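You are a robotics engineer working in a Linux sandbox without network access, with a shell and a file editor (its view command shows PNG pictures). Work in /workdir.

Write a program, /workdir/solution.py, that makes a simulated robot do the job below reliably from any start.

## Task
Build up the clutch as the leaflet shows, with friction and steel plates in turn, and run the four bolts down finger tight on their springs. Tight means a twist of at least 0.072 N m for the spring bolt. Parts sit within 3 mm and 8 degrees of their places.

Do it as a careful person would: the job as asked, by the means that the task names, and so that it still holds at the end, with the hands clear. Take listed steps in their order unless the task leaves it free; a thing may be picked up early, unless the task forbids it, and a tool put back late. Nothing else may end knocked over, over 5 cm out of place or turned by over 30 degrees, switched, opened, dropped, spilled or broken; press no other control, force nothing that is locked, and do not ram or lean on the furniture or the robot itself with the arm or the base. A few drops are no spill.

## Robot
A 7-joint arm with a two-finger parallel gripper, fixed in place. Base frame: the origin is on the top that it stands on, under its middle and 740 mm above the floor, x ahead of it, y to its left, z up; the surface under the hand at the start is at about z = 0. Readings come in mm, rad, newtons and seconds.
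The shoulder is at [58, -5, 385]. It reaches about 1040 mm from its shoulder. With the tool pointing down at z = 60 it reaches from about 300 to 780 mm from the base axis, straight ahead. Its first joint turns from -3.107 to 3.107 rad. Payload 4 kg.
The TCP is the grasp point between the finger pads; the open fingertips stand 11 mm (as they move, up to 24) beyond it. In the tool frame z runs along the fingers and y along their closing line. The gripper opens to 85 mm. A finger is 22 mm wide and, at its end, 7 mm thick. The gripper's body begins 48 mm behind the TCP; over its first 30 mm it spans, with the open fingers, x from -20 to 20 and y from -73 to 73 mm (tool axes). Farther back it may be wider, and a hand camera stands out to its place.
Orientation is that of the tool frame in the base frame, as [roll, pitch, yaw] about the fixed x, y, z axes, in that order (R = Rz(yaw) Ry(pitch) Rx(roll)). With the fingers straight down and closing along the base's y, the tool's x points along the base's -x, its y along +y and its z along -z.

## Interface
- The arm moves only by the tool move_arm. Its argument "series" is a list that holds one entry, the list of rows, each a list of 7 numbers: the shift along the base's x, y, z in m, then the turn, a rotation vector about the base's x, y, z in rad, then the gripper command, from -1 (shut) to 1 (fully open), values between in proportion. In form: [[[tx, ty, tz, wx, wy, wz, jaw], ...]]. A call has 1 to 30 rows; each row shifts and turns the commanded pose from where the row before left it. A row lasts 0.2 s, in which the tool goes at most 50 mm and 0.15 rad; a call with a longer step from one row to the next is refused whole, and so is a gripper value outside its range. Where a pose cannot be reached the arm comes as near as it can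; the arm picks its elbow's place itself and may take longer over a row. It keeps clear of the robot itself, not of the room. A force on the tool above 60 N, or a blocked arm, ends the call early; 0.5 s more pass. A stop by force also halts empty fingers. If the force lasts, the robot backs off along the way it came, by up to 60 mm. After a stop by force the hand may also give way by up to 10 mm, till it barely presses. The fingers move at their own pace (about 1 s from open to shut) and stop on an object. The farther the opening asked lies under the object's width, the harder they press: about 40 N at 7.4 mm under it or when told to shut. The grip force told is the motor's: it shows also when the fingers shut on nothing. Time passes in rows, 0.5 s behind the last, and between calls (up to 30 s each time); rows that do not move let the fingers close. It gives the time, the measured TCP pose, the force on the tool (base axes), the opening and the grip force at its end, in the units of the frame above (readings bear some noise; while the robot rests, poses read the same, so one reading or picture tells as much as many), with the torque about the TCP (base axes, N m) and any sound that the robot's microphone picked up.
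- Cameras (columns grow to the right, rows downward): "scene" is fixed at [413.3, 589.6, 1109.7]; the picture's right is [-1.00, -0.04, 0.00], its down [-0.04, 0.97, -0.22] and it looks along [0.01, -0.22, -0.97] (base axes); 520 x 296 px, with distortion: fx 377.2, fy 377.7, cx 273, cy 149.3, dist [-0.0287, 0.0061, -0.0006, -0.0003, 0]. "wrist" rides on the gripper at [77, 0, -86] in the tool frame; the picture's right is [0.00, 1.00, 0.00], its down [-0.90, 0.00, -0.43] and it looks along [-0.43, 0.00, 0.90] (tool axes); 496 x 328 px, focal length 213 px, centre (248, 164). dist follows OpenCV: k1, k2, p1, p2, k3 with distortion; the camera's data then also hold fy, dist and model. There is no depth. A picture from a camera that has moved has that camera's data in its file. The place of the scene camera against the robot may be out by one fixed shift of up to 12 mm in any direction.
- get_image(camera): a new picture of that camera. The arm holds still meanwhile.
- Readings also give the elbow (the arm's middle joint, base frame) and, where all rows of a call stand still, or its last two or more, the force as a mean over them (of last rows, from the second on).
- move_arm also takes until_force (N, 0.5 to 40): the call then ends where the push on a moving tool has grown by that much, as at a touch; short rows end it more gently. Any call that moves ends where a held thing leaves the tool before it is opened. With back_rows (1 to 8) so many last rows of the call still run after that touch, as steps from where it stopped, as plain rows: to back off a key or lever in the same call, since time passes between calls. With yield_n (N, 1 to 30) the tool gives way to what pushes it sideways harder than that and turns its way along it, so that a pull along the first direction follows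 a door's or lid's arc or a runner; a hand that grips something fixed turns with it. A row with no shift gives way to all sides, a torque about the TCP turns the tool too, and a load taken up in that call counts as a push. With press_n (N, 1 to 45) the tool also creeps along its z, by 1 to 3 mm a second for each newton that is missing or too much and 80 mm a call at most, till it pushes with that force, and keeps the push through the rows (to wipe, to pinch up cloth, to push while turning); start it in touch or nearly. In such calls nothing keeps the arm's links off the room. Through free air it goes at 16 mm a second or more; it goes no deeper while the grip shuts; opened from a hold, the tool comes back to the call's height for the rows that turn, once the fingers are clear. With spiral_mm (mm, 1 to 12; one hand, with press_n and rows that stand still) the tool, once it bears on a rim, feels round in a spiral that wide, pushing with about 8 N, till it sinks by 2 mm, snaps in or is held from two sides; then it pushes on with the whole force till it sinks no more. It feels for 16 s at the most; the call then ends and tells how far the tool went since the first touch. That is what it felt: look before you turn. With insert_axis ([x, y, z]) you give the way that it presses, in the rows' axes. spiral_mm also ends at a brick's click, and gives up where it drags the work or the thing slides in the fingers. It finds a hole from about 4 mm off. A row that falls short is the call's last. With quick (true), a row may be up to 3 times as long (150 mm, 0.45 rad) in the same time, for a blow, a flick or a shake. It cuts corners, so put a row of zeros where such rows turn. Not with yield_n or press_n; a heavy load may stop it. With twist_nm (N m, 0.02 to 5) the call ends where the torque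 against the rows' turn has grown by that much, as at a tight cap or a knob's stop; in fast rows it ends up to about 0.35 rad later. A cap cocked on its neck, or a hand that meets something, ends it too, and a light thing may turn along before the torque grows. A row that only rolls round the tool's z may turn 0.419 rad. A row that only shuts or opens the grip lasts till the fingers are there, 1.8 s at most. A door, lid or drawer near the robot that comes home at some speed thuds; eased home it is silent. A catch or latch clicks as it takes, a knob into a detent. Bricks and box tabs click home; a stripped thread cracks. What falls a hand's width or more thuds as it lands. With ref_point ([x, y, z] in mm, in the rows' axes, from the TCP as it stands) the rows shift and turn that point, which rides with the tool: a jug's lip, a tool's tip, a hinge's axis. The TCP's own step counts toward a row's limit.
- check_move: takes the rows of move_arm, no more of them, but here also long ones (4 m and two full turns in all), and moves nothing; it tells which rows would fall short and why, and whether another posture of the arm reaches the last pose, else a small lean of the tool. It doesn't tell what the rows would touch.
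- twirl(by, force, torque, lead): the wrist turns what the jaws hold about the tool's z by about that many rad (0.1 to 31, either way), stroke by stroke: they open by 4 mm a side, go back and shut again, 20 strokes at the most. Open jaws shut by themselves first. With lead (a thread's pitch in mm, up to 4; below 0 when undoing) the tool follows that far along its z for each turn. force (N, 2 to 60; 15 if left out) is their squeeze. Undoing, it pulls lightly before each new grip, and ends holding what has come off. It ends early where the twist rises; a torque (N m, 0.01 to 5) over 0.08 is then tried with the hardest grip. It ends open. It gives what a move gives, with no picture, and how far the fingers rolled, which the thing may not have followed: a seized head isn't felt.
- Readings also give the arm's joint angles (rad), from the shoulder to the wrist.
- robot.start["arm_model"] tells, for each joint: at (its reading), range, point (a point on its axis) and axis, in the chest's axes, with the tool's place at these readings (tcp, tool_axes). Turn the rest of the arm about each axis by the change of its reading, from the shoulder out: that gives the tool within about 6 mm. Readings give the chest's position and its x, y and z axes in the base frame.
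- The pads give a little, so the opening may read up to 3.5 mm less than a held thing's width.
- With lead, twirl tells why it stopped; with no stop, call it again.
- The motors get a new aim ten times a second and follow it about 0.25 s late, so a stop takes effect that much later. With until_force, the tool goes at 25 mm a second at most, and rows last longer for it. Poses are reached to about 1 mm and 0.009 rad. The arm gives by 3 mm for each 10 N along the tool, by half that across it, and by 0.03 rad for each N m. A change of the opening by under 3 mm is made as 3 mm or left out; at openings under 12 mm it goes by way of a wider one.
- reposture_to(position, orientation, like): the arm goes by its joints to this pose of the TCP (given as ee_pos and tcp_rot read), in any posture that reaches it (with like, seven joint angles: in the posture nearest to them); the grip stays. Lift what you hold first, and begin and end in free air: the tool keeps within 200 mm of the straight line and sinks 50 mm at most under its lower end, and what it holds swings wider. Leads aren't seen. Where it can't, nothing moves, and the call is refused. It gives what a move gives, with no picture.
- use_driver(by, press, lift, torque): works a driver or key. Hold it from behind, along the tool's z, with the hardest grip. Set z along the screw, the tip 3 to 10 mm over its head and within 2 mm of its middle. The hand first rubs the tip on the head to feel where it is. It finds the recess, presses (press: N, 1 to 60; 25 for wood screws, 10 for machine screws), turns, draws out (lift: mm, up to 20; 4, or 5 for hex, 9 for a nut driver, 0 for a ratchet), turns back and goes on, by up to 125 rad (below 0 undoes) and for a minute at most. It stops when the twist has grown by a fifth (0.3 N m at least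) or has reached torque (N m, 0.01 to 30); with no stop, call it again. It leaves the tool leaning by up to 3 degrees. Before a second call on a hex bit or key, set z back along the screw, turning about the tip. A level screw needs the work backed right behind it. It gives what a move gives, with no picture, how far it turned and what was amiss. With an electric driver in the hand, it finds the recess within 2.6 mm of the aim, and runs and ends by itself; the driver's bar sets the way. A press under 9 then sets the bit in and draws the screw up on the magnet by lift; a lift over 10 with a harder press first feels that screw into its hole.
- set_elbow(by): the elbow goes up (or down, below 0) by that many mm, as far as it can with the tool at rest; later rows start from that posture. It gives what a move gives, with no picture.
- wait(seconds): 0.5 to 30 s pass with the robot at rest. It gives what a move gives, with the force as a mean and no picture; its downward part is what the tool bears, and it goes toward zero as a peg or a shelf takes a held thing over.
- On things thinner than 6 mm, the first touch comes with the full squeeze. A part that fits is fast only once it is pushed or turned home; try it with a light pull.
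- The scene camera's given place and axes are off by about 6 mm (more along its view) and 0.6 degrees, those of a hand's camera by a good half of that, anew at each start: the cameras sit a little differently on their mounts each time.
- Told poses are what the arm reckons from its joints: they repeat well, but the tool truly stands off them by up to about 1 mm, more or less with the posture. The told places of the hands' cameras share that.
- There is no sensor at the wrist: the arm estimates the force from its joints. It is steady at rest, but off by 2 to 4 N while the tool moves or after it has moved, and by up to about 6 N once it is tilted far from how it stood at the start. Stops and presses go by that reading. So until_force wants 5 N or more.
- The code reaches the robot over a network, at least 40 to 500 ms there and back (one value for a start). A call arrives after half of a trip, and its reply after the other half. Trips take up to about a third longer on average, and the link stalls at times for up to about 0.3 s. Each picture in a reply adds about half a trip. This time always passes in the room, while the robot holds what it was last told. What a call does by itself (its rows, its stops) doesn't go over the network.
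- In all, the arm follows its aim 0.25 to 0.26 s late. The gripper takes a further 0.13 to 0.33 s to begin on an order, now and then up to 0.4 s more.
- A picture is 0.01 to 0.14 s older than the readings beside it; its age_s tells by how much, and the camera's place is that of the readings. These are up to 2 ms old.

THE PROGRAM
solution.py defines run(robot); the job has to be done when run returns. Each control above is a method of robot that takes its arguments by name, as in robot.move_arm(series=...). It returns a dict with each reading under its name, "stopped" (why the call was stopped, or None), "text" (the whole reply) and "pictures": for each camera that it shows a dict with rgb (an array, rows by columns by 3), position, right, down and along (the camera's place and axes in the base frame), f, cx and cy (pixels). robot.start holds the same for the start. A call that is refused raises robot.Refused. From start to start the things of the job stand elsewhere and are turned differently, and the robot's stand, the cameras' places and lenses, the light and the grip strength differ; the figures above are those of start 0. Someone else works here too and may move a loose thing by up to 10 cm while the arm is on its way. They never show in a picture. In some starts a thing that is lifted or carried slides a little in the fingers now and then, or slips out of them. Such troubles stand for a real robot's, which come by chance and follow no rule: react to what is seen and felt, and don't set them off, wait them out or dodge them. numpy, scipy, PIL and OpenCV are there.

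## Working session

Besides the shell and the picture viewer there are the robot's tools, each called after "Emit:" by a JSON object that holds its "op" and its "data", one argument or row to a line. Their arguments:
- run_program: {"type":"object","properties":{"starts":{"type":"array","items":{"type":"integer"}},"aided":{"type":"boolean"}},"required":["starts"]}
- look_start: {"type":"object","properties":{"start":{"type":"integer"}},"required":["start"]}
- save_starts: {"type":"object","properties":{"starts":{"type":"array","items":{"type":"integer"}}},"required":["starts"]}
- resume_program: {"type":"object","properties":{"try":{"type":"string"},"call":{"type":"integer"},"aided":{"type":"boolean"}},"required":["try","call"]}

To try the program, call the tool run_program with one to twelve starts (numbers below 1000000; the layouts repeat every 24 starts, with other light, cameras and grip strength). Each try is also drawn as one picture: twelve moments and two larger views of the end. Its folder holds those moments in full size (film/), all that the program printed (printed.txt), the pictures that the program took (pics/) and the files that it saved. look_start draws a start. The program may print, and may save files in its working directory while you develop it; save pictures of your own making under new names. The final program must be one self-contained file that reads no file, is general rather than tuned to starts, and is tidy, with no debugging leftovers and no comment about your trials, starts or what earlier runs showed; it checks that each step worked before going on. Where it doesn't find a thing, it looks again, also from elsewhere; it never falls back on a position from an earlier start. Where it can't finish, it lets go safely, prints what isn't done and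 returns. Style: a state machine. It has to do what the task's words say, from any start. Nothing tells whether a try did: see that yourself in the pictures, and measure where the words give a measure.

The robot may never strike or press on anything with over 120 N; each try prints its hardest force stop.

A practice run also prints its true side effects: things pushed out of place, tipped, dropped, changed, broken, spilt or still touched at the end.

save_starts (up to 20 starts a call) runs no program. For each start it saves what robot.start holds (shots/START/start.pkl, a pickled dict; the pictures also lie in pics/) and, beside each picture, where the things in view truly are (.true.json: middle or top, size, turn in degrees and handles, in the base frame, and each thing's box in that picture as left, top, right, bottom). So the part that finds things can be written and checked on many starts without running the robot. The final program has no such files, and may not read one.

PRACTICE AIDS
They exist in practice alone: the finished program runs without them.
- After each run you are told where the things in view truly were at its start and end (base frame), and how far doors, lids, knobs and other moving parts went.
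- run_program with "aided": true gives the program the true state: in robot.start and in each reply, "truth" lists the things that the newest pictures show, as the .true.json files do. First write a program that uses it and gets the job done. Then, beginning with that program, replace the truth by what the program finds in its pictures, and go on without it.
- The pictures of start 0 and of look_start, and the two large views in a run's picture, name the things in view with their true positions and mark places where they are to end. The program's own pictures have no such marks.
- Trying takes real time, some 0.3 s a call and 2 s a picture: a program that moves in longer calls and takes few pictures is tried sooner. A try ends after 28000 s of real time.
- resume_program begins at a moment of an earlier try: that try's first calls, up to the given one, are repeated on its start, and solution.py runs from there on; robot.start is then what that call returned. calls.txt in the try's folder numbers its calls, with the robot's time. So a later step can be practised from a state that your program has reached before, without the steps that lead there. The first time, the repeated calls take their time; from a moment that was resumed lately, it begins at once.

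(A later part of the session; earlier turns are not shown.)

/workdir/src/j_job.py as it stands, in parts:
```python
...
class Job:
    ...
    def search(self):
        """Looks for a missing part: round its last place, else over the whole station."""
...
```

```bash
cd /workdir && cat src/i_hand.py src/j_job.py
```

```text
# ---------------------------------------------------------------------------------------------
# Taking parts, putting them down and turning the bolts
# ---------------------------------------------------------------------------------------------

THREAD_PITCH = 1.0
TWIST = 0.18                                 # N m: finger tight, with a margin over the 0.072 asked for


class Hand:
    """Carries out planned grips, trimming each by a picture taken just before it."""

    def __init__(self, arm, eyes, bench):
        self.arm, self.eyes, self.bench = arm, eyes, bench

    def reach(self, part, grip):
        """Brings the open fingers round a part; returns the part's pose."""
        arm, bench, kind = self.arm, self.bench, part.kind
        part.shunned.append(grip.start.R @ grip.hold.R)
        arm.set_jaws(grip.gape)
        arm.travel((grip.start @ grip.hold).shifted(HOVER * UP))
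        lying = 0.3 < grip.start.tilt < 2.8
        free = freedoms((4, 4, 2, 0.02, 0.02, 0.04) if kind in PLATES else (4, 4, 0, 0, 0, 0.15 * lying))
        pose, quality = refit(kind, [self.eyes.snap()], grip.start, free, bench.hiders(part.middle, part),
                              bench.alike(part), kind is BOLT and grip.start.tilt < 0.1)
        note("hover", kind.name, quality, pose.offset_from(grip.start))
        if quality < 0.45 or flat_distance(pose.p, grip.start.p) > 7:
            raise Trouble(f"the {kind.name} is not seen where it was")
        tool = pose @ grip.hold
        arm.settle(tool.shifted(24 * UP))
        on_floor = kind in RINGS and grip.hold(finger_points(20))[:, 2].min() > 0
        beyond = 4 * on_floor
        short = arm.lower(tool.shifted(-beyond * UP), 7) - beyond
        if short > 2.5:
            raise Trouble(f"the fingers met something beside the {kind.name}")
        if arm.stopped and not on_floor:
            arm.lift(1)
        return pose

    def pick(self, part, grip):
        arm, kind = self.arm, part.kind
        part.measured = False
        pose = self.reach(part, grip)
        arm.set_jaws(0)
        note("grip", arm.opening, grip.pinch.width, arm.pose.offset_from(pose @ grip.hold))
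        if not (-4 if grip.pinch.sure else -10) < arm.opening - grip.pinch.width < 3 or arm.opening < 3:
            raise Trouble(f"the {kind.name} was not gripped as planned")
        grip.hold = pose.inverse @ arm.pose
        grip.hold.p += grip.hold.R[:, 1] * ((grip.pinch.frame.p - grip.hold.p) @ grip.hold.R[:, 1])
        self.take_load(part, grip)
        if arm.line(arm.pose.shifted(12 * UP), 5, touch=18):
            self.let_go(grip.gape)
            raise Trouble(f"the {kind.name} is caught on something")
        arm.lift(HOVER - 4)
        self.check_hold(part, grip, self.eyes.snap(), 0.62)
        part.shunned.pop()

    def take_load(self, part, grip):
        kind = part.kind
        balls = (np.c_[(kind.radius - 7) * heading(TURNS), np.full(24, 9.0)] if kind in PLATES
                 else np.array([[*kind.middle, 16]]))
        self.arm.load = np.c_[grip.hold.local(balls[:, :3]), balls[:, 3]]
        part.pose = self.arm.pose @ grip.hold.inverse

    def check_hold(self, part, grip, picture, least):
        """Finds how the part sits in the fingers; tells whether it was seen there."""
        tool, kind = self.arm.pose, part.kind
        pose = tool @ grip.hold.inverse

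        def fit(start, spread, handicap):
            found, quality = refit(kind, [picture], start, freedoms(spread, tool.R), [], self.bench.alike(part))
            return quality - handicap, found

        if kind in PLATES:
            fits = [fit(pose, (4, 2, 4, 0.06, 0.1, 0.06), 0)]
            pinch = Pose(pose(grip.pinch.frame.p), tool.R)
            for x, z, pitch in itertools.product((0, -5, 5), (0, 4), (0, -0.15, 0.15, -0.3, 0.3)):
                if max(quality for quality, _ in fits) < 0.6:
                    slid = pinch @ Pose(vec(x, 0, z), rot_y(pitch)) @ pinch.inverse @ pose
                    fits.append(fit(slid, (4, 2, 4, 0.06, 0.1, 0.06), 0.05))
        else:
            fits = [fit(pose, (3, 0.5, 0.3, 0, 0, 0), 0), fit(pose, (3, 0.5, 2, 0, 0.15, 0), 0.05)]
        quality, found = max(fits, key=lambda item: item[0])
        note("hold", kind.name, len(fits), fits[0][0], quality, found.offset_from(pose).reshape(2, 3) @ tool.R, self.arm.opening)
        if grip.pinch.sure and quality > least:
            grip.hold = found.inverse @ tool
        self.take_load(part, grip)
        return quality > least

    def put(self, part, grip, target):
        """Carries the held part to a target, lowers it there and lets it go."""
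        arm, kind = self.arm, part.kind
        target = replace(target, drop=target.drop + 2.5, lean=target.lean + 0.2)
        planner = Planner(arm, self.bench, part)
        _, choice = planner.best_goal(grip.pinch, grip.hold, target)
        if choice is None:
            raise NoWay(f"the {kind.name} cannot be put on the {target.name} as it is held")
        goal, rise = choice
        lowest = min(goal(kind.points())[:, 2].min(), (goal @ grip.hold)(finger_points(20))[:, 2].min())
        clear = max(target.top - lowest, rise)
        arm.travel((goal @ grip.hold).shifted((clear + 16) * UP))
        if target.name != "bench":
            picture = self.eyes.snap()
            if not self.check_hold(part, grip, picture, 0.4):
                raise Trouble(f"the {kind.name} is not seen in the fingers")
            rise = planner.rises(grip.pinch, grip.hold, [goal], target.drop)[0]
            if rise > target.drop:
                raise Trouble(f"the {kind.name} has slid in the fingers")
            goal = self.eyes.drift(picture, target.name, part) @ goal
        tool = (goal @ grip.hold).shifted(rise * UP)
        arm.settle(tool.shifted((clear - rise + 4) * UP))
        part.pose = goal.shifted(-target.fall * UP)
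        self.insert(part, grip, tool, target)
        self.let_go(grip.pinch.width + LET_GO)
        self.rise_over(target.top)

    def insert(self, part, grip, tool, target):
        """Lowers the hand to a pose, feeling for the way in if the part meets a rim."""
        arm = self.arm
        short = arm.lower(tool.shifted(-target.press * UP), 6)
        note("down", bool(arm.stopped), arm.pose.offset_from(tool), arm.force)
        if target.snug and short > 1.5:
            arm.call("move_arm", series=[arm.still(2)], press_n=9, spiral_mm=4, insert_axis=[0, 0, -1])
            note("spiral", arm.pose.offset_from(tool), arm.force, arm.stopped[:150])
        if target.name != "bench" and (arm.pose.p[2] > tool.p[2] + 4 or flat_distance(arm.pose.p, tool.p) > 5.5):
            raise Trouble(f"the {part.kind.name} did not go in")
        if part.kind is BOLT and target.name == "basket" and not self.thread_holds(grip):
            raise Trouble("the bolt's thread has not caught")

    def thread_holds(self, grip):
        """Gives the held bolt a first turn and tries it with a light pull."""
        arm = self.arm
        start = arm.pose
        axis = Pose(start(grip.hold.inverse.p))
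        arm.line(axis.turned(-0.6) @ axis.inverse @ start, touch=15)
        arm.line(arm.pose.shifted(9 * UP), 3, touch=14)
        note("pull", arm.pose.offset_from(start), arm.force, arm.stopped[:60])
        return arm.pose.p[2] < start.p[2] + 3

    def let_go(self, opening):
        self.arm.load = None
        self.arm.set_jaws(opening)

    def rise_over(self, top):
        """Lifts the hand straight up till the fingertips are well over a height."""
        arm = self.arm
        arm.lift(max(top + 20 - arm.pose(finger_points(round(arm.opening)))[:, 2].min(), 20))

    def ease(self, ring, seat):
        """Presses lightly on a ring that has stuck above its seat, and works it into line."""
        arm = self.arm
        tools = [Pose(ring.middle + finger_reach(85) * UP, tool_down(yaw)) for yaw in TURNS]
        _, best = Planner(arm, self.bench, ring).cheapest(tools, np.zeros(len(tools)))
        if best is None:
            raise NoWay(f"the {ring.kind.name} is out of reach")
        arm.open_wide()
        arm.travel(tools[best].shifted((POST_TOP + 10 - ring.middle[2]) * UP))
        arm.settle(tools[best].shifted(12 * UP))
        arm.lower(tools[best].shifted(-4 * UP), 6)
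        sunk, period = min(arm.pose.p[2], tools[best].p[2]) - 2.5, 2 * PI / ring.kind.repeats
        turn = wrap(seat.yaw - ring.pose.yaw, period)
        strokes = [arm.rows_to(arm.pose.nudged(np.r_[(seat.p - ring.pose.p)[:2], 0, 0, 0, turn]), 1)]
        strokes += [[[0, 0, 0, 0, 0, side * 3 * STEP_RAD, 1.0]] * 4 for side in [1] + [-1] * int(period / 0.1 + 1)]
        for rows in strokes:
            arm.call("move_arm", series=[rows + arm.still(1)], press_n=5)
            note("ease", np.degrees(turn), arm.pose.offset_from(tools[best]), arm.force, arm.stopped[:100])
            if arm.pose.p[2] < sunk or arm.stopped:
                break
        self.rise_over(POST_TOP)

    def run_down(self, bolt):
        """Turns a bolt down by its head; tells whether the twist has risen to tight."""
        arm = self.arm
        hold = Pose((3.5 + finger_reach(HEAD_PINCH.width)) * UP, tool_down(0))
        _, grip = Planner(arm, self.bench, bolt).best_grip(HEAD_PINCH, hold)
        if grip is None:
            raise NoWay("no way to turn a bolt")
        height, stops = self.reach(bolt, grip).p[2], 0
        bolt.shunned.pop()
        for _ in range(10):
            reading = arm.call("twirl", by=8, force=15, torque=TWIST, lead=THREAD_PITCH)
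            arm.jaw = arm.opening / 42.5 - 1
            note("twirl", reading["fingers rolled"], arm.pose((0, 0, 20)) - bolt.pose.p, np.degrees(lean_of(arm.pose.R)), arm.opening, arm.stopped[:100])
            height = max(height - THREAD_PITCH * abs(reading["fingers rolled"]) / (2 * PI), BOLT_SEAT)
            stops = stops + 1 if "torque asked" in arm.stopped else 0
            head = arm.pose((0, 0, hold.p[2] - 6))
            arm.line(Pose(vec(*head[:2], height + hold.p[2]), swing(arm.pose.axis, -UP) @ arm.pose.R), 4, touch=12)
            if stops == 2:
                break
        self.rise_over(bolt.pose.p[2] + 10)
        bolt.pose = level(*bolt.pose.p[:2], height)
        return stops == 2


# ---------------------------------------------------------------------------------------------
# The job
# ---------------------------------------------------------------------------------------------

STEPS = [FRICTION, STEEL] * 3 + [FRICTION, PRESSURE, BEARING, PIN] + [SPRING] * 4 + [BOLT] * 4
PATIENCE = 40                                # picks and troubles that one step may take


def seat(bench, kind):
    """The target in the clutch for the next part of a kind. The posts are filled crosswise."""
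    def poses(z, count, place=(0, 0)):
        return [bench.basket @ level(*place[:2], z, 2 * PI * k / count) for k in range(count)]

    done = len(bench.fitted(kind))
    if kind in RINGS:
        height = FLANGE_TOP + PLATE_PAIR * done + 3 * (kind is STEEL)
        return Target("basket", poses(RIM_TOP + 5, kind.repeats), 12, POST_TOP, fall=RIM_TOP + 5 - height)
    if kind is PRESSURE:
        return Target("basket", poses(PLATE_SEAT, 4), 8, POST_TOP, 0.5, snug=True)
    if kind is BEARING:
        return Target("basket", poses(BEARING_SEAT, 8), 3.5, POST_TOP, 0.3, snug=True, press=2)
    if kind is PIN:
        return Target("basket", poses(PIN_SEAT, 8), 6, POST_TOP, 0.3, snug=True)
    if kind is SPRING:
        return Target("basket", poses(SPRING_SEAT, 24, POSTS[done]), 10, SPRING_TOP, 0.4, snug=True)
    return Target("basket", poses(THREAD_START, 24, POSTS[done]), 2, THREAD_START + 4, 0.27, [HEAD_PINCH],
                  snug=True, press=4)


def seat_pose(bench, kind):
    target = seat(bench, kind)
    return target.poses[0].shifted(-target.fall * UP)


def parking(bench, part, tilts, drop=10):
    """The target for laying a part aside at one of some tilts.

    A ring goes onto free rails, as a steel plate cannot be pinched off the bare mat. A lying part
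    is to point sideways from the arm, where the hand can lean to take it again.
    """
    if part.kind in RINGS:
        others = [other.middle for other in bench.loose(*PLATES) if other is not part]
        spots = [spot for spot in bench.rests if all(flat_distance(spot, other) > 120 for other in others)]
        floor, tilts = RAIL_TOP + 6, [np.eye(3)]
    else:
        spots, floor = bench.free_spots(part.kind.radius + 25, bench.basket((0, 270, 0)), part)[:2], 0.5
    turns = [rot_z(yaw) @ tilt for yaw in TURNS[::2] for tilt in tilts]
    return Target("bench", [part.kind.resting(spot, R, floor) for spot in spots for R in turns
                            if abs(R[:2, 2] @ unit((spot - SHOULDER)[:2])) < 0.55], drop, 24)


def targets(bench, part, wanted):
    """Where a part may go next, the most useful first.

    One that cannot be fitted as it lies is turned up by stages: on the mat, and a bolt at last
    in the block's wide hole. One that is not wanted yet is laid aside.
    """
    kind, tilt = part.kind, np.degrees(part.pose.tilt)
    if wanted and tilt < (40 if kind in PLATES else 20):
        yield seat(bench, kind)
    if kind is BOLT and tilt < 85:
        yield Target("block", [bench.block @ level(*WIDE_HOLE, yaw) for yaw in TURNS], 9, 27, snug=True)
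    for rest in {BOLT: (61, 110), PIN: (0, 90, 120)}.get(kind, (0,)):
        if rest < tilt - 20 or kind.circles is not None:
            sides = (-1, 1) if rest else (1,)
            yield parking(bench, part, [rot_y(np.radians(side * rest)) for side in sides])
    if kind.circles is None:
        yield replace(parking(bench, part, [part.pose.R]), pinches=rough_pinches(part))


def fallbacks(bench, part, grip, target):
    """Where a held part may go after a trouble: the target again, then aside or back."""
    yield from (target, target)
    yield parking(bench, part, [grip.start.R], 25)
    yield Target("bench", [grip.start.shifted(UP)], 25, grip.start.p[2] + 24, PI / 2)


class Job:
    """The state machine. Each state is a method that returns the next state."""

    def __init__(self, robot):
        self.bench = Bench(min(265, robot.start["ee_pos"][2] - 40))
        self.arm = Arm(robot, self.airspace)
        self.eyes = Eyes(self.arm, self.bench)
        self.hand = Hand(self.arm, self.eyes, self.bench)
        self.part = self.grip = self.target = self.fallbacks = None
        self.pictures = []                   # close pictures of the part that is being worked on
        self.hints = {}                      # for a kind, where a missing part was last known
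        self.effort = 0                      # picks and troubles since the last part was fitted

    @property
    def steps_left(self):
        left = list(STEPS)
        for part in self.bench.fitted():
            left.remove(part.kind)
        return left

    def airspace(self):
        return self.bench.airspace(None if self.arm.load is None else self.part)

    def run(self, state):
        while state is not None:
            try:
                state = state()
            except (Trouble, ArithmeticError, ValueError, cv2.error) as trouble:
                print(f"Trouble: {trouble}")
                self.effort += 1
                state = self.dropped if isinstance(trouble, Dropped) else self.recover
            if state is not None and self.effort > PATIENCE:
                state = self.give_up

    def learn(self):
        """Finds the station and takes stock of the parts."""
        self.eyes.learn_station()
        return self.choose

    def choose(self):
        """Picks the part to work on: the next that is wanted, or a plate that lies on it."""
        bench, self.grip = self.bench, None
        for bolt in bench.fitted(BOLT):
            if not bolt.tight:
                self.part = bolt
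                return self.check
        if not self.steps_left:
            return self.finish
        for plate in bench.loose(PRESSURE):
            hidden = [kind for kind in RINGS if bench.missing(kind)]
            covers = any(flat_distance(ring.middle, plate.middle) < 118 for ring in bench.loose(*RINGS))
            if 6 < plate.pose.p[2] < 40 and (covers or hidden) and self.steps_left[0] in RINGS:
                self.hints.update((kind, plate.middle) for kind in hidden)
                self.part = plate
                return self.inspect
        parts = bench.loose(self.steps_left[0])
        if not parts:
            return self.search
        self.part = min(parts, key=self.bother)
        return self.inspect

    def bother(self, part):
        """A rank for parts of a kind: one that is in the way goes first, one that fails last."""
        in_the_way = (flat_distance(part.middle, self.bench.block(WIDE_HOLE)) < 12
                      or flat_distance(part.middle, self.bench.basket.p) < 60)
        return (not in_the_way, part.failures // 3, part is not self.part,
                flat_distance(part.middle, self.arm.pose.p))

    def search(self):
        """Looks for a missing part: round its last place, else over the whole station."""
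        bench, eyes, kind = self.bench, self.eyes, self.steps_left[0]
        self.part = None
        self.arm.open_wide()
        if kind in self.hints:
            bench.take_stock(eyes.look_about(self.hints.pop(kind) * [1, 1, 0]), [kind])
            return self.choose
        radius, turn = ((300, 0.0), (210, 0.3), (420, -0.2))[self.effort // 3 % 3]
        pictures = eyes.survey(radius, turn) + eyes.look_about(bench.basket.p)
        bench.overview = pictures if radius == 300 else bench.overview
        bench.take_stock(pictures, [kind])
        if bench.loose(kind):
            return self.choose
        bench.empty.clear()
        self.effort += 2
        self.part = Part(kind, seat_pose(bench, kind))
        bench.parts.append(self.part)
        return self.check

    def inspect(self):
        """Measures the part in close pictures."""
        part = self.part
        self.arm.open_wide()
        self.pictures = self.eyes.inspect(part, 2.1 * self.effort if part.failures else None)
        if self.pictures is not None:
            return self.plan
        self.bench.parts.remove(part)
        self.bench.empty.append((part.kind, part.middle))
        self.hints[part.kind] = part.middle
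        raise Trouble(f"the {part.kind.name} is not where it was thought to be")

    def plan(self):
        """Finds a target for the part and a grip that suits it."""
        bench, part = self.bench, self.part
        clutter = bench.clutter(self.pictures, part.middle)
        for margin in (0, 4):
            planner = Planner(self.arm, bench, part, [Shrunk(clutter, margin)])
            for target in targets(bench, part, part.kind is self.steps_left[0]):
                grip = planner.plan(target) if target.poses else None
                if grip is not None:
                    self.grip, self.target, self.fallbacks = grip, target, fallbacks(bench, part, grip, target)
                    return self.pick
        raise NoWay(f"no way to grip the {part.kind.name}")

    def pick(self):
        self.effort += 1
        self.hand.pick(self.part, self.grip)
        return self.put

    def put(self):
        self.hand.put(self.part, self.grip, self.target)
        return self.check if self.target.name == "basket" else self.choose

    def check(self):
        """Looks whether the part sits on its seat."""
        part, self.grip = self.part, None
        if not part.fitted:
            part.pose = seat_pose(self.bench, part.kind)
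        self.arm.open_wide()
        pose, was_fitted = self.eyes.verify(part), part.fitted
        part.fitted = part.measured = part.sits_at(pose)
        if part.fitted:
            if not was_fitted:
                self.effort = 0
                self.bench.empty.clear()
            if part.kind is not BOLT:
                return self.choose
            part.tight &= pose.p[2] < BOLT_SEAT + 3
            part.pose = level(*part.pose.p[:2], max(pose.p[2], BOLT_SEAT))
            return self.choose if part.tight else self.tighten
        self.effort += 1
        part.failures += 1
        if pose is None:
            return self.inspect
        part.pose, part.measured, self.pictures = pose, True, []
        centred = flat_distance(pose.p, self.bench.basket.p) < 8
        return self.ease if part.kind in RINGS and centred and part.failures % 4 else self.plan

    def ease(self):
        """Works a ring that has stuck on the basket down onto its seat."""
        self.hand.ease(self.part, seat_pose(self.bench, self.part.kind))
        return self.check

    def tighten(self):
        self.effort += 2
        self.part.tight = self.hand.run_down(self.part)
        return self.check

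    def dropped(self):
        """Takes a part that has slipped out to lie under the hand, or on its seat if that is near."""
        part = self.part
        place = (self.arm.pose @ self.grip.hold.inverse)(part.kind.middle)
        if self.target.name == "basket" and flat_distance(place, self.target.poses[0].p) < 40:
            part.pose = seat_pose(self.bench, part.kind)
        else:
            part.pose = level(*place[:2], 12 - part.kind.middle[2])
        return self.recover

    def recover(self):
        """Gets the hand clear after a trouble. A held part goes to the next of its fallbacks."""
        arm, bench, part = self.arm, self.bench, self.part
        if bench.block is None:
            return self.learn
        if arm.load is None and self.grip is not None and arm.opening < self.grip.gape - 3:
            arm.set_jaws(self.grip.gape)
        if arm.pose.p[2] < 200:
            with contextlib.suppress(Trouble):
                arm.lift(45)
        if part not in bench.loose():
            return self.choose
        part.failures += 1
        if arm.load is None:
            near = flat_distance(part.pose.p, seat_pose(bench, part.kind).p) < 8
            return self.check if near and part.kind is self.steps_left[0] else self.choose
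        self.target = next(self.fallbacks, None)
        if self.target is not None:
            return self.put
        self.set_down()
        return self.choose

    def set_down(self):
        """Lowers the held part onto whatever is under it and lets it go."""
        arm, part = self.arm, self.part
        arm.lower(arm.pose.shifted(-arm.pose.p[2] * UP), 6)
        part.pose = arm.pose @ self.grip.hold.inverse
        self.hand.let_go(self.grip.pinch.width + LET_GO)
        arm.lift(50)

    def finish(self):
        """Checks that the turning has left the pin in its place, and draws the hand back."""
        bench = self.bench
        self.part, = bench.fitted(PIN)
        if not self.part.sits_at(self.eyes.verify(self.part)):
            return self.check
        self.eyes.look_round([(bench.basket.p, 400, 0.1)])
        print("The clutch is built up and its four bolts are finger tight.")
        return None

    def give_up(self):
        """Lets go safely and says what is not done."""
        try:
            if self.arm.load is not None:
                self.set_down()
            self.arm.lift(40)
        except Trouble as trouble:
            print(f"Trouble: {trouble}")
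        left = [f"fit a {kind.name}" for kind in self.steps_left]
        left += ["tighten a bolt"] * (BOLT.count - sum(bolt.tight for bolt in self.bench.fitted(BOLT)))
        print("Not done: " + ", ".join(left or ["the last check"]))
        return None


def run(robot):
    job = Job(robot)
    job.run(job.learn)
```

```bash
cd /workdir && cat lib.py summ.py lg.py devbase.py dev3.py sub.py build.py
```

```text
import glob,pickle,json,time
for _f in sorted(glob.glob('/workdir/src/*.py')): exec(compile(open(_f).read(),_f,'exec'))
from util import mont
def start(s): return pickle.load(open(f'/workdir/shots/{s}/start.pkl','rb'))
def show(pic,pts=None,sc=2,box=None,mask=False,col=(0,255,0)):
    im=pic.rgb.copy()
    if mask: im[...,0]+=60*(1-pic.free)
    im=cv2.resize(np.clip(im,0,255).astype(np.uint8)[...,::-1],None,fx=sc,fy=sc,interpolation=cv2.INTER_CUBIC)
    if pts is not None:
        uv=(pic.project(pts)+.5)*sc-.5
        for u,v in uv:
            if 0<=u<im.shape[1]-1 and 0<=v<im.shape[0]-1: im[int(round(v)),int(round(u))]=col; im[int(round(v)),int(round(u))+(sc>1)-(u>im.shape[1]-3)]=col
        if box:
            m=np.median(uv,0).astype(int); im=cv2.getRectSubPix(im,(2*box,2*box),(float(m[0]),float(m[1])))
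    return im
def lab(im,t): cv2.putText(im,str(t),(3,14),0,.45,(0,255,255),1); return im
def loadlog(d,mount=None,keep=lambda l:True):
    L=pickle.load(open(d+'/log.pkl','rb')); fs=sorted(glob.glob(d+'/pics/*_wrist.png'),key=lambda f:int(f.split('/')[-1].split('_')[0]))[-len(L):]
    cal=[l['basket'] for l in L if 'basket' in l]
    out=[]
    for l,f in zip(L,fs):
        if not keep(l): continue
        data=dict(l['data'],rgb=cv2.imread(f)[...,::-1].copy())
        m=mount or (Pose(*cal[-1][2:]) if cal else Pose(*l['mount']))
        p=Picture(data,m,Pose(*l['tool']),l['opening'],L[-1]['mat']); p.log=l; p.file=f; out.append(p)
    return out,(Pose(*cal[-1][:2]) if cal else None)
np.set_printoptions(suppress=True,linewidth=200)
def loadcal(run):
    P,b=loadlog(run); C=[p for p in P if p.log['tag'] in ('top','cal')][-8:]
    b,sh,m=calibrate(C,b,NO_SHIFT)
    for p in P: p.camera=p.told@m
    return P,b,m
import os
def rundir(s): return sorted(d for d in glob.glob(f'/workdir/runs/*_start{s}') if os.path.basename(d)[:3] in ('009','010','011'))[-1]
def dataset(s):
    P,b=loadlog(rundir(s)); 
    T=[]
    for p in P:
        for t in p.log['truth'] or []:
            if all(t['name']!=u['name'] or flat_distance(t['centre'],u['centre'])>5 for u in T): T.append(t)
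    return P,b,T
def ortho(p,pose,hx,hy,z,res):
    x,y=np.meshgrid(np.arange(-hx,hx+1e-6,res),np.arange(hy,-hy-1e-6,-res))
    uv=p.project(pose(np.stack([x,y,0*x+z],-1))).astype(np.float32)
    im=np.clip(cv2.remap(p.rgb,uv,None,cv2.INTER_CUBIC),0,255).astype(np.uint8)[...,::-1].copy()
    return im
def ticks(im,hx,hy,res,step):
    for v in np.arange(-(hx//step)*step,hx,step): cv2.line(im,(int((v+hx)/res),0),(int((v+hx)/res),8),(0,255,0)); cv2.putText(im,'%d'%v,(int((v+hx)/res)-8,20),0,.35,(0,255,0))
    for v in np.arange(-(hy//step)*step,hy,step): cv2.line(im,(0,int((hy-v)/res)),(8,int((hy-v)/res)),(0,255,0)); cv2.putText(im,'%d'%v,(10,int((hy-v)/res)+4),0,.35,(0,255,0))
    return im
def measure(pics,make,par,free,reaches=(3,2,1.5,1,1),shift=.7):
    par=dict(par); off=np.zeros((len(pics),3))
    for reach in reaches:
        o=make(par); obs=[]
        for p,d in zip(pics,off):
            X=o.points+d; seen=p.sees(X); n,of,v=p.find_edges(X,o.tangents,reach); obs.append((seen&v,p.project(X)+n*of[:,None],n))
        def res(x):
            o=make(dict(par,**dict(zip(free,x)))); D=x[len(free):].reshape(-1,3)
            return np.concatenate([((p.project(o.points+d)-uv)*n).sum(1)[ok] for p,d,(ok,uv,n) in zip(pics,D,obs)]+[D.ravel()*shift*4])
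        r=optimize.least_squares(res,np.r_[[par[k] for k in free],off.ravel()],loss='cauchy',f_scale=.4,max_nfev=12); par.update(zip(free,r.x)); off=r.x[len(free):].reshape(-1,3)
    print({k:round(float(par[k]),2) for k in free},'med',np.median(abs(r.fun)).round(2))
    return par,off
exec(open('/workdir/known.py').read())
def dataset(s):
    k=KNOWN[s]; m=Pose(vec(*k['m'][:3]),rot(k['m'][3:])); P,_=loadlog(rundir(s),m); b=level(*k['b'][:2],0,k['b'][2])
    T=[]
    for p in P:
        for t in p.log['truth'] or []:
            if all(t['name']!=u['name'] or flat_distance(t['centre'],u['centre'])>5 for u in T): T.append(t)
    return P,b,T
def leaf(s): k=KNOWN[s]; return level(*k['lf'][:2],2,k['lf'][2])
def close(s,run='014',name=None):
    P,b=loadlog(f'/workdir/runs/{run}_start{s}',keep=lambda l:name is None or l['tag'][0]==name); L=pickle.load(open(f'/workdir/runs/{run}_start{s}/log.pkl','rb')); more=[l['more'] for l in L if 'more' in l][0]
    B=Bench(24); B.basket=b; B.leaflet=Pose(*more[:2]); B.block=Pose(*more[2:]); B.overview=[p for p in P if p.log['tag']=='cal']
    G={}
    for p in P:
        if isinstance(p.log['tag'],tuple): G.setdefault(str(p.log['tag']),[]).append(p)
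    T=[]
    for p in P:
        for t in p.log['truth'] or []:
            if all(t['name']!=u['name'] or flat_distance(t['centre'],u['centre'])>5 for u in T): T.append(t)
    T+=[t for t in [dict(name=n,centre=c,yaw=y,tilt=t) for n,c,y,t in KNOWN[s]['T']] if all(t['name']!=u['name'] or flat_distance(t['centre'],u['centre'])>5 for u in T)]
    out=[]
    for Q in G.values():
        kind=[k for k in KINDS if k.name==Q[0].log['tag'][0]][0]; c=vec(*Q[0].log['tag'][1])
        t=[t for t in T if flat_distance(t['centre'],c)<15 and t['name'].split()[-1]==kind.name.split()[-1]]
        out.append((kind,c,Q,t[0] if t else None))
    return B,out
def crop(p,c,half=35,sc=3):
    im=cv2.getRectSubPix(p.rgb[...,::-1].astype(np.uint8).copy(),(2*half,2*half),tuple(map(float,p.project(c))))
    return cv2.resize(im,None,fx=sc,fy=sc,interpolation=cv2.INTER_CUBIC)
def pics(run,s,idx):
    d=f'/workdir/runs/{run}_start{s}'; L=pickle.load(open(d+'/log.pkl','rb')); fs=sorted(glob.glob(d+'/pics/*_wrist.png'),key=lambda f:int(f.split('/')[-1].split('_')[0]))[-len(L):]
    out=[]
    for i in idx:
        l=L[i]; p=Picture(dict(l['data'],rgb=cv2.imread(fs[i])[...,::-1].copy()),Pose(*L[-1]['mount']),Pose(*l['tool']),l['opening'],L[-1]['mat']); p.log=l; p.i=i; out.append(p)
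    return out
def sheet(P,name='a',cols=3,sc=1):
    ims=[lab(show(p,sc=sc),'%s %s'%(p.i,p.log['tag'])) for p in P]
    while len(ims)%cols: ims.append(ims[0]*0)
    cv2.imwrite(f'/workdir/v/{name}.png',np.vstack([np.hstack(ims[k:k+cols]) for k in range(0,len(ims),cols)]))
def state(run,s,call):
    C=pickle.load(open(f'/workdir/runs/{run}_start{s}/ck.pkl','rb')); c=C[max(k for k in C if k<=call)]
    B=Bench(24); B.basket,B.leaflet,B.block,_=[Pose(*x) for x in c['fix']]
    B.parts=[Part([k for k in KINDS if k.name==n][0],Pose(p,R),*m) for n,p,R,*m in c['parts']]; return B
def logof(run,s): return pickle.load(open(f'/workdir/runs/{run}_start{s}/log.pkl','rb'))
def note(*a): pass
class Fake0:
    class Refused(Exception): pass
    def __init__(s,st): s.start=st
def setr(arm,l):
    arm.reading=dict(ee_pos=l['tool'][0],tcp_rot=Rotation.from_matrix(l['tool'][1]).as_euler('xyz'),grip_width=l['opening'],stopped=None); arm.reading['joint angles']=l['q']
def mkjob(run,s,i):
    L=logof(run,s); B=state(run,s,L[i]['call']); C=pickle.load(open(f'/workdir/runs/{run}_start{s}/ck.pkl','rb')); c=C[max(k for k in C if k<=L[i]['call'])]
    job=Job(Fake0(c['model'])); job.bench.__dict__.update(B.__dict__); B=job.bench; B.rests=c.get('rests',[]); job.eyes.mount=Pose(*c['fix'][3]); job.eyes.mat=c['mat']
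    B.overview=[Picture(dict(rgb=rgb,position=p,right=R[:,0],down=R[:,1],along=R[:,2],f=f[0],cx=cc[0],cy=cc[1]),Pose(*c['fix'][3]),Pose(tp,tR),o,c['mat']) for rgb,p,R,f,cc,tp,tR,o in pickle.load(open(f'/workdir/runs/{run}_start{s}/ov.pkl','rb'))]
    setr(job.arm,L[i]); return job,L
import sys,glob,re,collections
run=sys.argv[1]
for d in sorted(glob.glob(f'runs/{run}_start*'),key=lambda d:int(d.split('start')[1])):
    s=d.split('start')[1]
    if len(sys.argv)>2 and s not in sys.argv[2:]: continue
    L=[l.rstrip() for l in open(d+'/printed.txt') if l.strip()]
    C=collections.OrderedDict()
    for i,l in enumerate(L):
        if l.startswith('Trouble'):
            p=L[i-1]; m=re.match(r"(#\d+/\d+) \S+ !! (\w+) \('?([a-z]*)[^,]*, (\d+)\)",p)
            k=(m.group(2),m.group(4),l[9:90]) if m else ('?','?',l[9:90])
            C.setdefault(k,[]).append(m.group(1) if m else '')
        if re.search(r' check .* False False',l): C.setdefault(('check','',l.split(' check ')[1]),[]).append(l.split()[0])
        if '!!BUG' in l: C.setdefault(('BUG','',''),[]).append(str(i))
    end=[l for l in L if ' end ' in l]
    print(s,'OK' if any(l.startswith('The clutch is') for l in L) else 'FAIL',end[-1] if end else '')
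    for k,v in C.items(): print('    ',*k,v[0],'x%d'%len(v) if len(v)>1 else '')
import sys,re
run,s,a,b=sys.argv[1],sys.argv[2],int(sys.argv[3]),int(sys.argv[4]); on=False
for l in open(f'runs/{run}_start{s}/printed.txt'):
    m=re.match(r'#(\d+)/',l)
    if m: on=a<=int(m.group(1))<=b
    if on and l.strip() and not (len(sys.argv)>5 and re.search(sys.argv[5],l)): print(re.sub(r'^(#\S+) \d+s',r'\1',l.rstrip()).replace('clutch ','').replace(' plate','').replace('release ','').replace('lifter ','')[:170])
import pickle, time as _time, sys, os, traceback
LOG=[]; TAG=['']; CALLS=[0]; ARM=[None]
np.set_printoptions(suppress=True,linewidth=220,precision=3)
def _f(v):
    if isinstance(v,np.ndarray):
        v=v.ravel()
        if len(v)==6: return '[%.1f %.1f %.1f | %.1f %.1f %.1f]'%(*v[:3],*np.degrees(v[3:]))
        return '['+' '.join('%.1f'%x for x in v)+']'
    if isinstance(v,(float,np.floating)): return '%.2f'%v
    return str(v)
def note(*a): print('#%d/%d %.0fs'%(CALLS[0],len(LOG)-1,ARM[0].reading['time'] if ARM[0] else 0),*[_f(v) for v in a])
def snap(self):
    r=self.arm.robot.get_image(camera="wrist"); data=r["pictures"]["wrist"]
    LOG.append(dict(data={k:v for k,v in data.items() if k!='rgb'},tool=(self.arm.pose.p,self.arm.pose.R),opening=self.arm.opening,mount=(self.mount.p,self.mount.R),mat=self.mat,truth=r.get('truth'),q=self.arm.joints,time=self.arm.reading['time'],tag=TAG[0],call=CALLS[0]))
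    return Picture(data, self.mount, self.arm.pose, self.arm.opening, self.mat)
Eyes.snap=snap
class Proxy:
    def __init__(s,r): s._r=r; s.start=r.start; s.Refused=r.Refused
    def __getattr__(s,n):
        f=getattr(s._r,n)
        def g(**k):
            CALLS[0]+=1; return f(**k)
        return g
def run(robot):
    try: body(Proxy(robot))
    except Exception: print(traceback.format_exc())
    pickle.dump(LOG,open('log.pkl','wb'))
    print('\n'*40+' '*3000)
def pr(arm,tag=''):
    r=arm.reading; note(tag,r['ee_pos'],r['tcp_rot'],'w',r['grip_width'],r['grasp_force'],'F',r['contact_force'],'M',r['moment'],(r['stopped'] or '')[:90],{k:v for k,v in r.items() if k not in ('stopped','text','time','ee_pos','tcp_rot','contact_force','moment','grip_width','grasp_force','joint angles','elbow',"joints allow a turn about the tool's z of",'chest position','chest axes','truth','pictures') and not k.startswith('stopped') and not k.startswith('hardest')} or '')
def tr(name,b,near=None,d=70,src=None):
    out=[t for t in (src or LOG[-1]).get('truth') or [] if name in t['name'] and (near is None or flat_distance(t['centre'],near)<d)]
    for t in out: print('      T',t['name'],_f(b.local(t['centre'])),'yaw %.0f'%wrap(t['yaw']-np.degrees(b.yaw),360),'tilt',t['tilt'])
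    return out
_call=Arm.call
def call(self,control,**k):
    try: return _call(self,control,**k)
    except NoWay as e:
        if control=='reposture_to': print('#%d REFUSED'%CALLS[0],np.round(self.joints,2).tolist(),np.round(k['like'],2).tolist(),self.pose.p.round().tolist(),np.round(k['position']).tolist(),self.load is not None,str(e)[25:70])
        raise
Arm.call=call
START=int(os.getcwd().split('start')[-1].split('_')[0]) if 'start' in os.getcwd() else -1
def _wrap(name):
    f=getattr(Job,name)
    def g(self):
        TAG[0]=(name,self.part.kind.name if self.part else '',len(self.bench.fitted())); t0=_time.time()
        if name=='choose': save(self)
        try: nxt=f(self)
        except Trouble as e:
            note('!!',name,TAG[0][1:],'tcp',self.bench.basket.local(self.arm.pose.p) if self.bench.basket else '','w',self.arm.opening,self.arm.stopped[:80]); raise
        except Exception: print('!!BUG',traceback.format_exc()); raise
        b=self.bench.basket; part=self.part
        if name=='learn':
            LOG[-1]['basket']=(b.p,b.R,self.eyes.mount.p,self.eyes.mount.R); LOG[-1]['more']=(self.bench.leaflet.p,self.bench.leaflet.R,self.bench.block.p,self.bench.block.R)
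            saveov(self)
        if name in ('learn','search'): note(name,[(p.kind.name[:3],b.local(p.middle).round().astype(int).tolist()) for p in self.bench.loose() if name=='learn' or p.kind is self.steps_left[0]])
        if name=='inspect':
            note('=====',len(self.bench.fitted()),part.kind.name,b.local(part.middle),'tilt %.0f'%np.degrees(part.pose.tilt),len(self.pictures)); tr(part.kind.name,b,part.middle,20)
        if name=='plan':
            grip=self.grip; note('plan',self.target.name,np.degrees(self.target.poses[0].tilt),'w',grip.pinch.width,grip.gape,'lean',np.degrees(lean_of(grip.start.R@grip.hold.R)),grip.hold.local(grip.pinch.frame.p),'t',_time.time()-t0)
        if name=='check':
            note('check',part.kind.name,part.fitted,part.tight,nxt.__name__)
            if not part.fitted: tr(part.kind.name,b,part.middle,25)
        return nxt
    g.__name__=name; setattr(Job,name,g)
for _n in 'learn choose search inspect plan pick put check ease tighten dropped recover finish give_up'.split(): _wrap(_n)
def saveov(job):
    pickle.dump([(p.rgb.astype(np.uint8),p.told.p,p.told.R,p.focal,p.centre,p.tool.p,p.tool.R,p.opening) for p in job.bench.overview],open('ov.pkl','wb'))
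def save(job):
    b=job.bench
    CK[CALLS[0]]=dict(fix=[(x.p,x.R) for x in (b.basket,b.leaflet,b.block,job.eyes.mount)],mat=job.eyes.mat,parts=[(p.kind.name,p.pose.p,p.pose.R,p.measured,p.fitted,p.tight) for p in b.parts],jaw=job.arm.jaw,model=job.arm.robot.start,time=job.arm.reading['time'],hints={k.name:v for k,v in job.hints.items()},rests=list(b.rests))
    CK[CALLS[0]]['model']={k:v for k,v in job.arm.robot.start.items() if k in ('arm_model','chest position','chest axes','ee_pos','tcp_rot','grip_width')}
    pickle.dump(CK,open('ck.pkl','wb')); pickle.dump(LOG,open('log.pkl','wb'))
CK={}
def restore(robot,run,call):
    d=f'/workdir/runs/{run}_start{START}'; c=pickle.load(open(d+'/ck.pkl','rb'))[call]
    robot.start=c['model']; job=Job(robot); b=job.bench; job.arm.call('wait',seconds=0.5); CALLS[0]+=call
    b.basket,b.leaflet,b.block,job.eyes.mount=[Pose(*x) for x in c['fix']]; job.eyes.mat=c['mat']; b.headroom=24; job.arm.jaw=c['jaw']; b.rests=c.get('rests',[])
    K={k.name:k for k in KINDS}; b.parts=[Part(K[n],Pose(p,R),*m) for n,p,R,*m in c['parts']]; job.hints={K[k]:v for k,v in c['hints'].items()}
    b.overview=[Picture(dict(rgb=rgb,position=p,right=R[:,0],down=R[:,1],along=R[:,2],f=f[0],cx=cc[0],cy=cc[1]),job.eyes.mount,Pose(tp,tR),o,c['mat']) for rgb,p,R,f,cc,tp,tR,o in pickle.load(open(d+'/ov.pkl','rb'))]
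    saveov(job); return job
RESUME=None
def body(robot):
    job=restore(robot,*RESUME) if RESUME else Job(robot); ARM[0]=job.arm; JOB.append(job)
    job.run(job.choose if RESUME else job.learn); note('end',len(job.bench.fitted()),'cpu',_time.process_time())
JOB=[]
def sub(f,a,b,n=1):
    f='/workdir/src/'+f+'.py' if '/' not in f else f
    s=open(f).read(); assert s.count(a)>=1,(f,a); s=s.replace(a,b) if n==0 else s.replace(a,b,n); open(f,'w').write(s)
def between(f,a,b,new):
    f='/workdir/src/'+f+'.py' if '/' not in f else f
    s=open(f).read(); i=s.index(a); j=s.index(b,i) if b else len(s); open(f,'w').write(s[:i]+new+s[j:])
import sys,glob
src=''.join(open(f).read() for f in sorted(glob.glob('/workdir/src/*.py')))
for extra in sys.argv[1:]: src+='\n'+open(extra).read()
open('/workdir/solution.py','w').write(src.rstrip()+'\n'); compile(src,'s','exec')
```

```bash
cd /workdir && cat x1.py mock.py; ls runs | tr '\n' ' '
```

```text
# injected experiments
if START in (4,10):
    _rd=Hand.run_down
    def rd(self,bolt):
        ok=_rd(self,bolt); arm=self.arm; n=len(self.bench.fitted(BOLT))
        if ok and n>1:
            arm.lower(Pose(vec(*arm.pose.p[:2],BOLT_SEAT+3.5+24.2),arm.pose.R),7)
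            for t in ((0.2,0.3),(0.3,0.5),(0.5,0.9))[n-2]:
                r=arm.call('twirl',by=4,force=15,torque=t,lead=1.0); arm.jaw=arm.opening/42.5-1; pr(arm,'ladder %.1f'%t)
                head=arm.pose((0,0,21)); arm.line(Pose(vec(*head[:2],117.7),swing(arm.pose.axis,-UP)@arm.pose.R),4,touch=12)
            self.rise_over(110)
        elif ok:
            arm.lower(Pose(vec(*arm.pose.p[:2],BOLT_SEAT+3.5+24.2),arm.pose.R),7); arm.set_jaws(0); pr(arm,'shut')
            for k in range(6):
                arm.call('move_arm',series=[[[0,0,0,0,0,-np.radians(1.5),-1]]+arm.still(2)]); pr(arm,'slow')
                if abs(arm.reading['moment'][2])>0.3: break
            arm.set_jaws(21); self.rise_over(110)
        return ok
    Hand.run_down=rd
if START in (12,):
    _put=Hand.put; DONE=set()
    def put(self,part,grip,target):
        n=len(self.bench.fitted())
        if target.name=='basket' and n<7 and n not in DONE:
            DONE.add(n); e=[(0,0,4),(0,0,8),(2.5,0,0),(0,0,15),(0,0,-12),(3,0,-6),(1,2,3)][n]; note('inject',e)
            target=replace(target,poses=[p.nudged(vec(e[0],e[1],0,0,0,np.radians(e[2]))) for p in target.poses])
        return _put(self,part,grip,target)
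    Hand.put=put
if START in (16,):
    _put=Hand.put; DONE=set()
    def put(self,part,grip,target):
        n=len(self.bench.fitted())
        if target.name=='basket' and n in (2,5,8,9,10) and n not in DONE:
            DONE.add(n); note('inject mat')
            self.arm.travel(Pose(parking(self.bench,part,[np.eye(3)]).poses[0].p+110*UP,self.arm.pose.R if n<9 else self.arm.pose.R@rot_y(0.4)))
            self.let_go(grip.gape+10); raise Dropped('injected')
        return _put(self,part,grip,target)
    Hand.put=put
# kinematic mock of the robot: tests the flow of the states and the planner on the parts seen at a start
import sys
exec(open('lib.py').read())
VERB=len(sys.argv)>3
def note(*a): pass
class Fake:
    class Refused(Exception): pass
    def __init__(s,st): s.start=st; s.r={k:v for k,v in st.items() if k!='pictures'}; s.r['stopped']=None; s.w=0; s.n=0
    def setpose(s,P,like=None):
        q=s.job.arm.refine(vec(*(like if like is not None else s.r['joint angles'])),P); s.n+=1
        s.r=dict(s.r,ee_pos=P.p.tolist(),tcp_rot=Rotation.from_matrix(P.R).as_euler('xyz').tolist(),stopped=None); s.r['joint angles']=q.tolist(); return s.r
    def reposture_to(s,position,orientation,like): return s.setpose(Pose(vec(*position),Rotation.from_euler('xyz',orientation).as_matrix()),like)
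    def move_arm(s,series,**k):
        P=s.job.arm.pose; assert len(series[0])<=30
        for r in series[0]: P=P.nudged(vec(*r[:6])*[1e3,1e3,1e3,1,1,1]); assert np.linalg.norm(r[:3])<.0501 and np.linalg.norm(r[3:6])<.15
        if k.get('until_force')==14: s.r=dict(s.r,stopped='force'); return s.r
        s.setpose(P); w=42.5*(r[6]+1); s.r['grip_width']=w if w>1 else s.job.grip.pinch.width; return s.r
    def check_move(s,**k): return {}
    def twirl(s,**k): s.w+=1; s.r=dict(s.r,stopped='torque asked' if s.w%7 in (6,0) else None,grip_width=20); s.r['fingers rolled']=8; return s.r
run_,s=sys.argv[1],int(sys.argv[2])
B,out=close(s,run_); B.take_stock(B.overview)
for kind,c,Q,t in out:
    if B.loose(kind): part=min(B.loose(kind),key=lambda p:flat_distance(p.middle,c)); B.measure(part,Q)
r=Fake(start(s)); job=r.job=Job(r); job.bench.__dict__.update(B.__dict__); B=job.bench
Eyes.snap=lambda self:B.overview[0]; Eyes.drift=lambda *a:NO_SHIFT
def refit(kind,pics,pose,*a): return pose,.9
def measure(self,part,pics): part.measured=True; return True
Bench.measure=measure; Bench.find_on_seat=lambda self,part,p:part.pose; Bench.clutter=lambda self,p,place,f=Bench.clutter:f(self,B.overview,place)
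_plan=Job.plan
def plan(self):
    t0=time.time(); n=_plan(self); g=self.grip; print(self.part.kind.name[:3],round(np.degrees(self.part.pose.tilt)),'>',self.target.name[:3],'l%.0f'%np.degrees(lean_of(g.start.R@g.hold.R)),'%.0fs'%(time.time()-t0) if time.time()-t0>3 else '',end='| '); return n
Job.plan=plan
job.run(job.choose); print('calls',r.n)
002_start1 004_start0 005_start0 006_start0 007_start0 008_start2 009_start0 009_start13 009_start3 010_start1 010_start10 010_start11 010_start12 010_start13 010_start2 010_start4 010_start5 010_start6 010_start7 010_start8 010_start9 011_start14 011_start15 011_start16 011_start17 011_start18 011_start19 011_start20 011_start21 011_start22 011_start23 011_start5 011_start8 012_start12 012_start14 012_start7 013_start12 013_start14 014_start0 014_start1 014_start10 014_start11 014_start12 014_start16 014_start19 014_start20 014_start22 014_start23 014_start4 014_start8 015_start0 015_start16 015_start4 016_start0 016_start1 016_start10 016_start11 016_start12 016_start16 016_start19 016_start20 016_start21 016_start4 016_start7 016_start8 017_start16 018_start19 019_start16 020_start20 021_start12 022_start10 023_start13 023_start14 023_start15 023_start17 023_start18 023_start2 023_start22 023_start23 023_start3 023_start5 023_start6 023_start9 024_start0 
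```

```bash
cd /workdir && python summ.py 023
```

```text
2 OK #1036/231 2387s end 18 cpu 128.18
     pick 7 the pressure plate is not seen where it was #227/64 
     inspect 7 the pressure plate is not where it was thought to be #237/68 
     put 14 the bolt has slid in the fingers #476/129 
     put 14 the bolt cannot be put on the block as it is held #477/129 x2
     put 14 the part slipped out of the fingers #538/137 
     put 16 the part slipped out of the fingers #810/187 
     inspect 16 the bolt is not where it was thought to be #822/191 
3 OK #1074/245 2467s end 18 cpu 138.28
     put 4 the part slipped out of the fingers #174/48 
     put 5 the steel plate is not seen in the fingers #224/60 x3
     pick 8 the fingers met something beside the release bearing #338/86 
     inspect 8 the release bearing is not where it was thought to be #348/90 
     pick 9 the part slipped out of the fingers #396/103 
     put 15 the part slipped out of the fingers #691/169 x2
     inspect 15 the bolt is not where it was thought to be #721/177 
     put 16 the bolt has slid in the fingers #888/209 
     put 16 the bolt cannot be put on the block as it is held #889/209 x2
     put 17 the bolt did not go in #1037/237 
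5 OK #964/202 2436s end 18 cpu 112.77
     put 17 the bolt did not go in #886/188 
6 OK #900/198 2314s end 18 cpu 115.50
     put 14 a move was stopped: stopped in row 7: the arm was blocked; the commanded pose is  #449/116 
     inspect 17 the bolt is not where it was thought to be #774/173 
9 OK #1043/255 2586s end 18 cpu 137.76
     pick 7 the pressure plate is not seen where it was #246/68 
     inspect 7 the pressure plate is not where it was thought to be #256/72 
     put 13 the spring is not seen in the fingers #430/122 x3
     put 13 the part slipped out of the fingers #486/132 
     put 16 the part slipped out of the fingers #798/191 
     put 17 the part slipped out of the fingers #888/209 
     check  bolt False False inspect #899/213 
     inspect 17 the bolt is not where it was thought to be #907/217 x3
13 OK #1081/242 2663s end 18 cpu 140.14
     pick 15 the bolt is not seen where it was #547/137 
     inspect 15 the bolt is not where it was thought to be #559/141 
     put 16 the part slipped out of the fingers #743/172 
     inspect 16 the bolt is not where it was thought to be #754/176 
     put 17 the bolt is not seen in the fingers #920/208 x2
     put 17 no clear way to a pose #921/208 x2
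     put 17 the part slipped out of the fingers #936/209 
     inspect 17 the bolt is not where it was thought to be #950/213 
14 OK #975/221 2402s end 18 cpu 115.36
     put 13 the part slipped out of the fingers #410/111 
     check  spring False False inspect #421/115 
     inspect 13 the spring is not where it was thought to be #429/119 
     pick 17 the bolt was not gripped as planned #910/208 
15 OK #1229/254 3173s end 18 cpu 188.22
     put 4 the part slipped out of the fingers #183/48 
     inspect 4 the friction plate is not where it was thought to be #194/52 
     inspect 14 no view of a place #545/138 
     inspect 15 no view of a place #652/156 
     put 16 the bolt did not go in #791/180 
     put 16 the bolt has slid in the fingers #794/181 
     put 16 the bolt cannot be put on the block as it is held #795/181 
     inspect 16 no view of a place #858/190 x2
     put 17 the bolt did not go in #1085/231 
     put 17 the bolt has slid in the fingers #1088/232 
     put 17 the bolt cannot be put on the block as it is held #1089/232 
17 OK #908/206 2399s end 18 cpu 123.98
     put 14 the part slipped out of the fingers #442/118 
18 FAIL 
     put 6 the part slipped out of the fingers #226/58 x2
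     check  friction plate False False inspect #261/66 x2
     inspect 6 the friction plate is not where it was thought to be #269/70 x3
     BUG   130 
22 OK #1179/274 3275s end 18 cpu 211.60
     put 8 the part slipped out of the fingers #261/72 
     check  release bearing False False plan #272/76 
     pick 8 the release bearing was not gripped as planned #280/77 
     put 14 the arm did not arrive: the force on the tool passed its limit at 70 N (the readi #444/118 
     inspect 14 the bolt is not where it was thought to be #462/122 
     inspect 17 the bolt is not where it was thought to be #848/194 x4
     put 17 the part slipped out of the fingers #970/224 
     check  bolt False False inspect #981/228 
     pick 17 the bolt is caught on something #1016/241 x3
     put 17 the bolt did not go in #1124/264 
     put 17 the bolt's thread has not caught #1134/265 
23 FAIL #912/246 2697s end 15 cpu 1481.18
     inspect 14 no view of a place #503/127 x2
     put 15 the bolt has slid in the fingers #629/151 
     put 15 the bolt cannot be put on the block as it is held #630/151 x2
     plan 15 no way to grip the bolt #709/163 x31
```

```bash
cd /workdir && python - <<'E'
import glob,re,collections
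C=collections.Counter(); N=collections.Counter()
for d in sorted(glob.glob('runs/01[56]_start*')+glob.glob('runs/023_start*')):
    L=[l.rstrip() for l in open(d+'/printed.txt') if l.strip()]
    kind=None;plan=''
    for i,l in enumerate(L):
        m=re.search(r' grip ',l)
        if '=====' in l: kind=l.split('===== ')[1].split(' [')[0].split(' ',1)[1]
        if ' plan ' in l and '!!' not in l: plan=l.split(' plan ')[1].split()[0]
        if m: N[kind,plan]+=1
        if 'slipped out' in l and 'inject' not in L[i-2]:
            C[kind,plan]+=1
            if 'plate' in kind or 'bearing' in kind or 'pin' in kind: print(d[5:],kind,L[i-1][:150])
for k in N: print(k,N[k],C[k])
E
```

```text
015_start0 pressure plate #1244/339 1538s grip 32.80 33.20 [0.5 -0.5 -0.2 | 0.1 -0.0 0.2]
015_start4 pressure plate #270/75 419s grip 32.80 33.20 [-0.2 0.2 0.2 | 0.1 -0.2 -0.0]
015_start4 steel plate #399/107 625s grip 14.80 14.50 [0.0 -0.7 -0.1 | 0.1 0.1 0.2]
016_start11 steel plate #165/46 337s !! put ('steel plate', 3) tcp [-249.8 197.9 131.9] w 0.00 the held thing left the tool; the commanded pose is now the measured one
016_start21 pressure plate #261/68 469s !! pick ('pressure plate', 7) tcp [143.6 367.1 43.3] w 0.00 stopped in row 3: the held thing left the tool; the commanded pose is now the
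016_start7 friction plate #62/20 142s !! put ('friction plate', 0) tcp [188.2 142.9 183.2] w 0.00 the held thing left the tool; the commanded pose is now the measured one
023_start15 friction plate #183/48 363s !! put ('friction plate', 4) tcp [121.5 10.0 128.3] w 0.00
023_start18 friction plate #226/58 392s !! put ('friction plate', 6) tcp [352.0 16.5 74.3] w 0.00
023_start18 friction plate #250/62 435s !! put ('friction plate', 6) tcp [-23.5 -39.2 146.9] w 0.00
023_start22 release bearing #261/72 540s !! put ('release bearing', 8) tcp [-11.6 13.7 125.0] w 0.00
023_start3 friction plate #174/48 312s !! put ('friction plate', 4) tcp [345.1 -52.1 73.4] w 0.00
023_start3 lifter pin #396/103 647s !! pick ('lifter pin', 9) tcp [24.7 295.0 81.9] w 0.00
('pressure plate', 'mat') 76 2
('friction plate', 'basket') 259 5
('steel plate', 'basket') 110 2
('pressure plate', 'basket') 21 1
('release bearing', 'basket') 30 1
('lifter pin', 'basket') 19 1
('spring', 'basket') 76 3
('bolt', 'mat') 38 2
('bolt', 'block') 121 4
('bolt', 'basket') 73 3
('lifter pin', 'mat') 41 0
('spring', 'mat') 1 0
('pressure plate', 'bench') 9 0
('bolt', 'bench') 70 3
('spring', 'bench') 3 0
```

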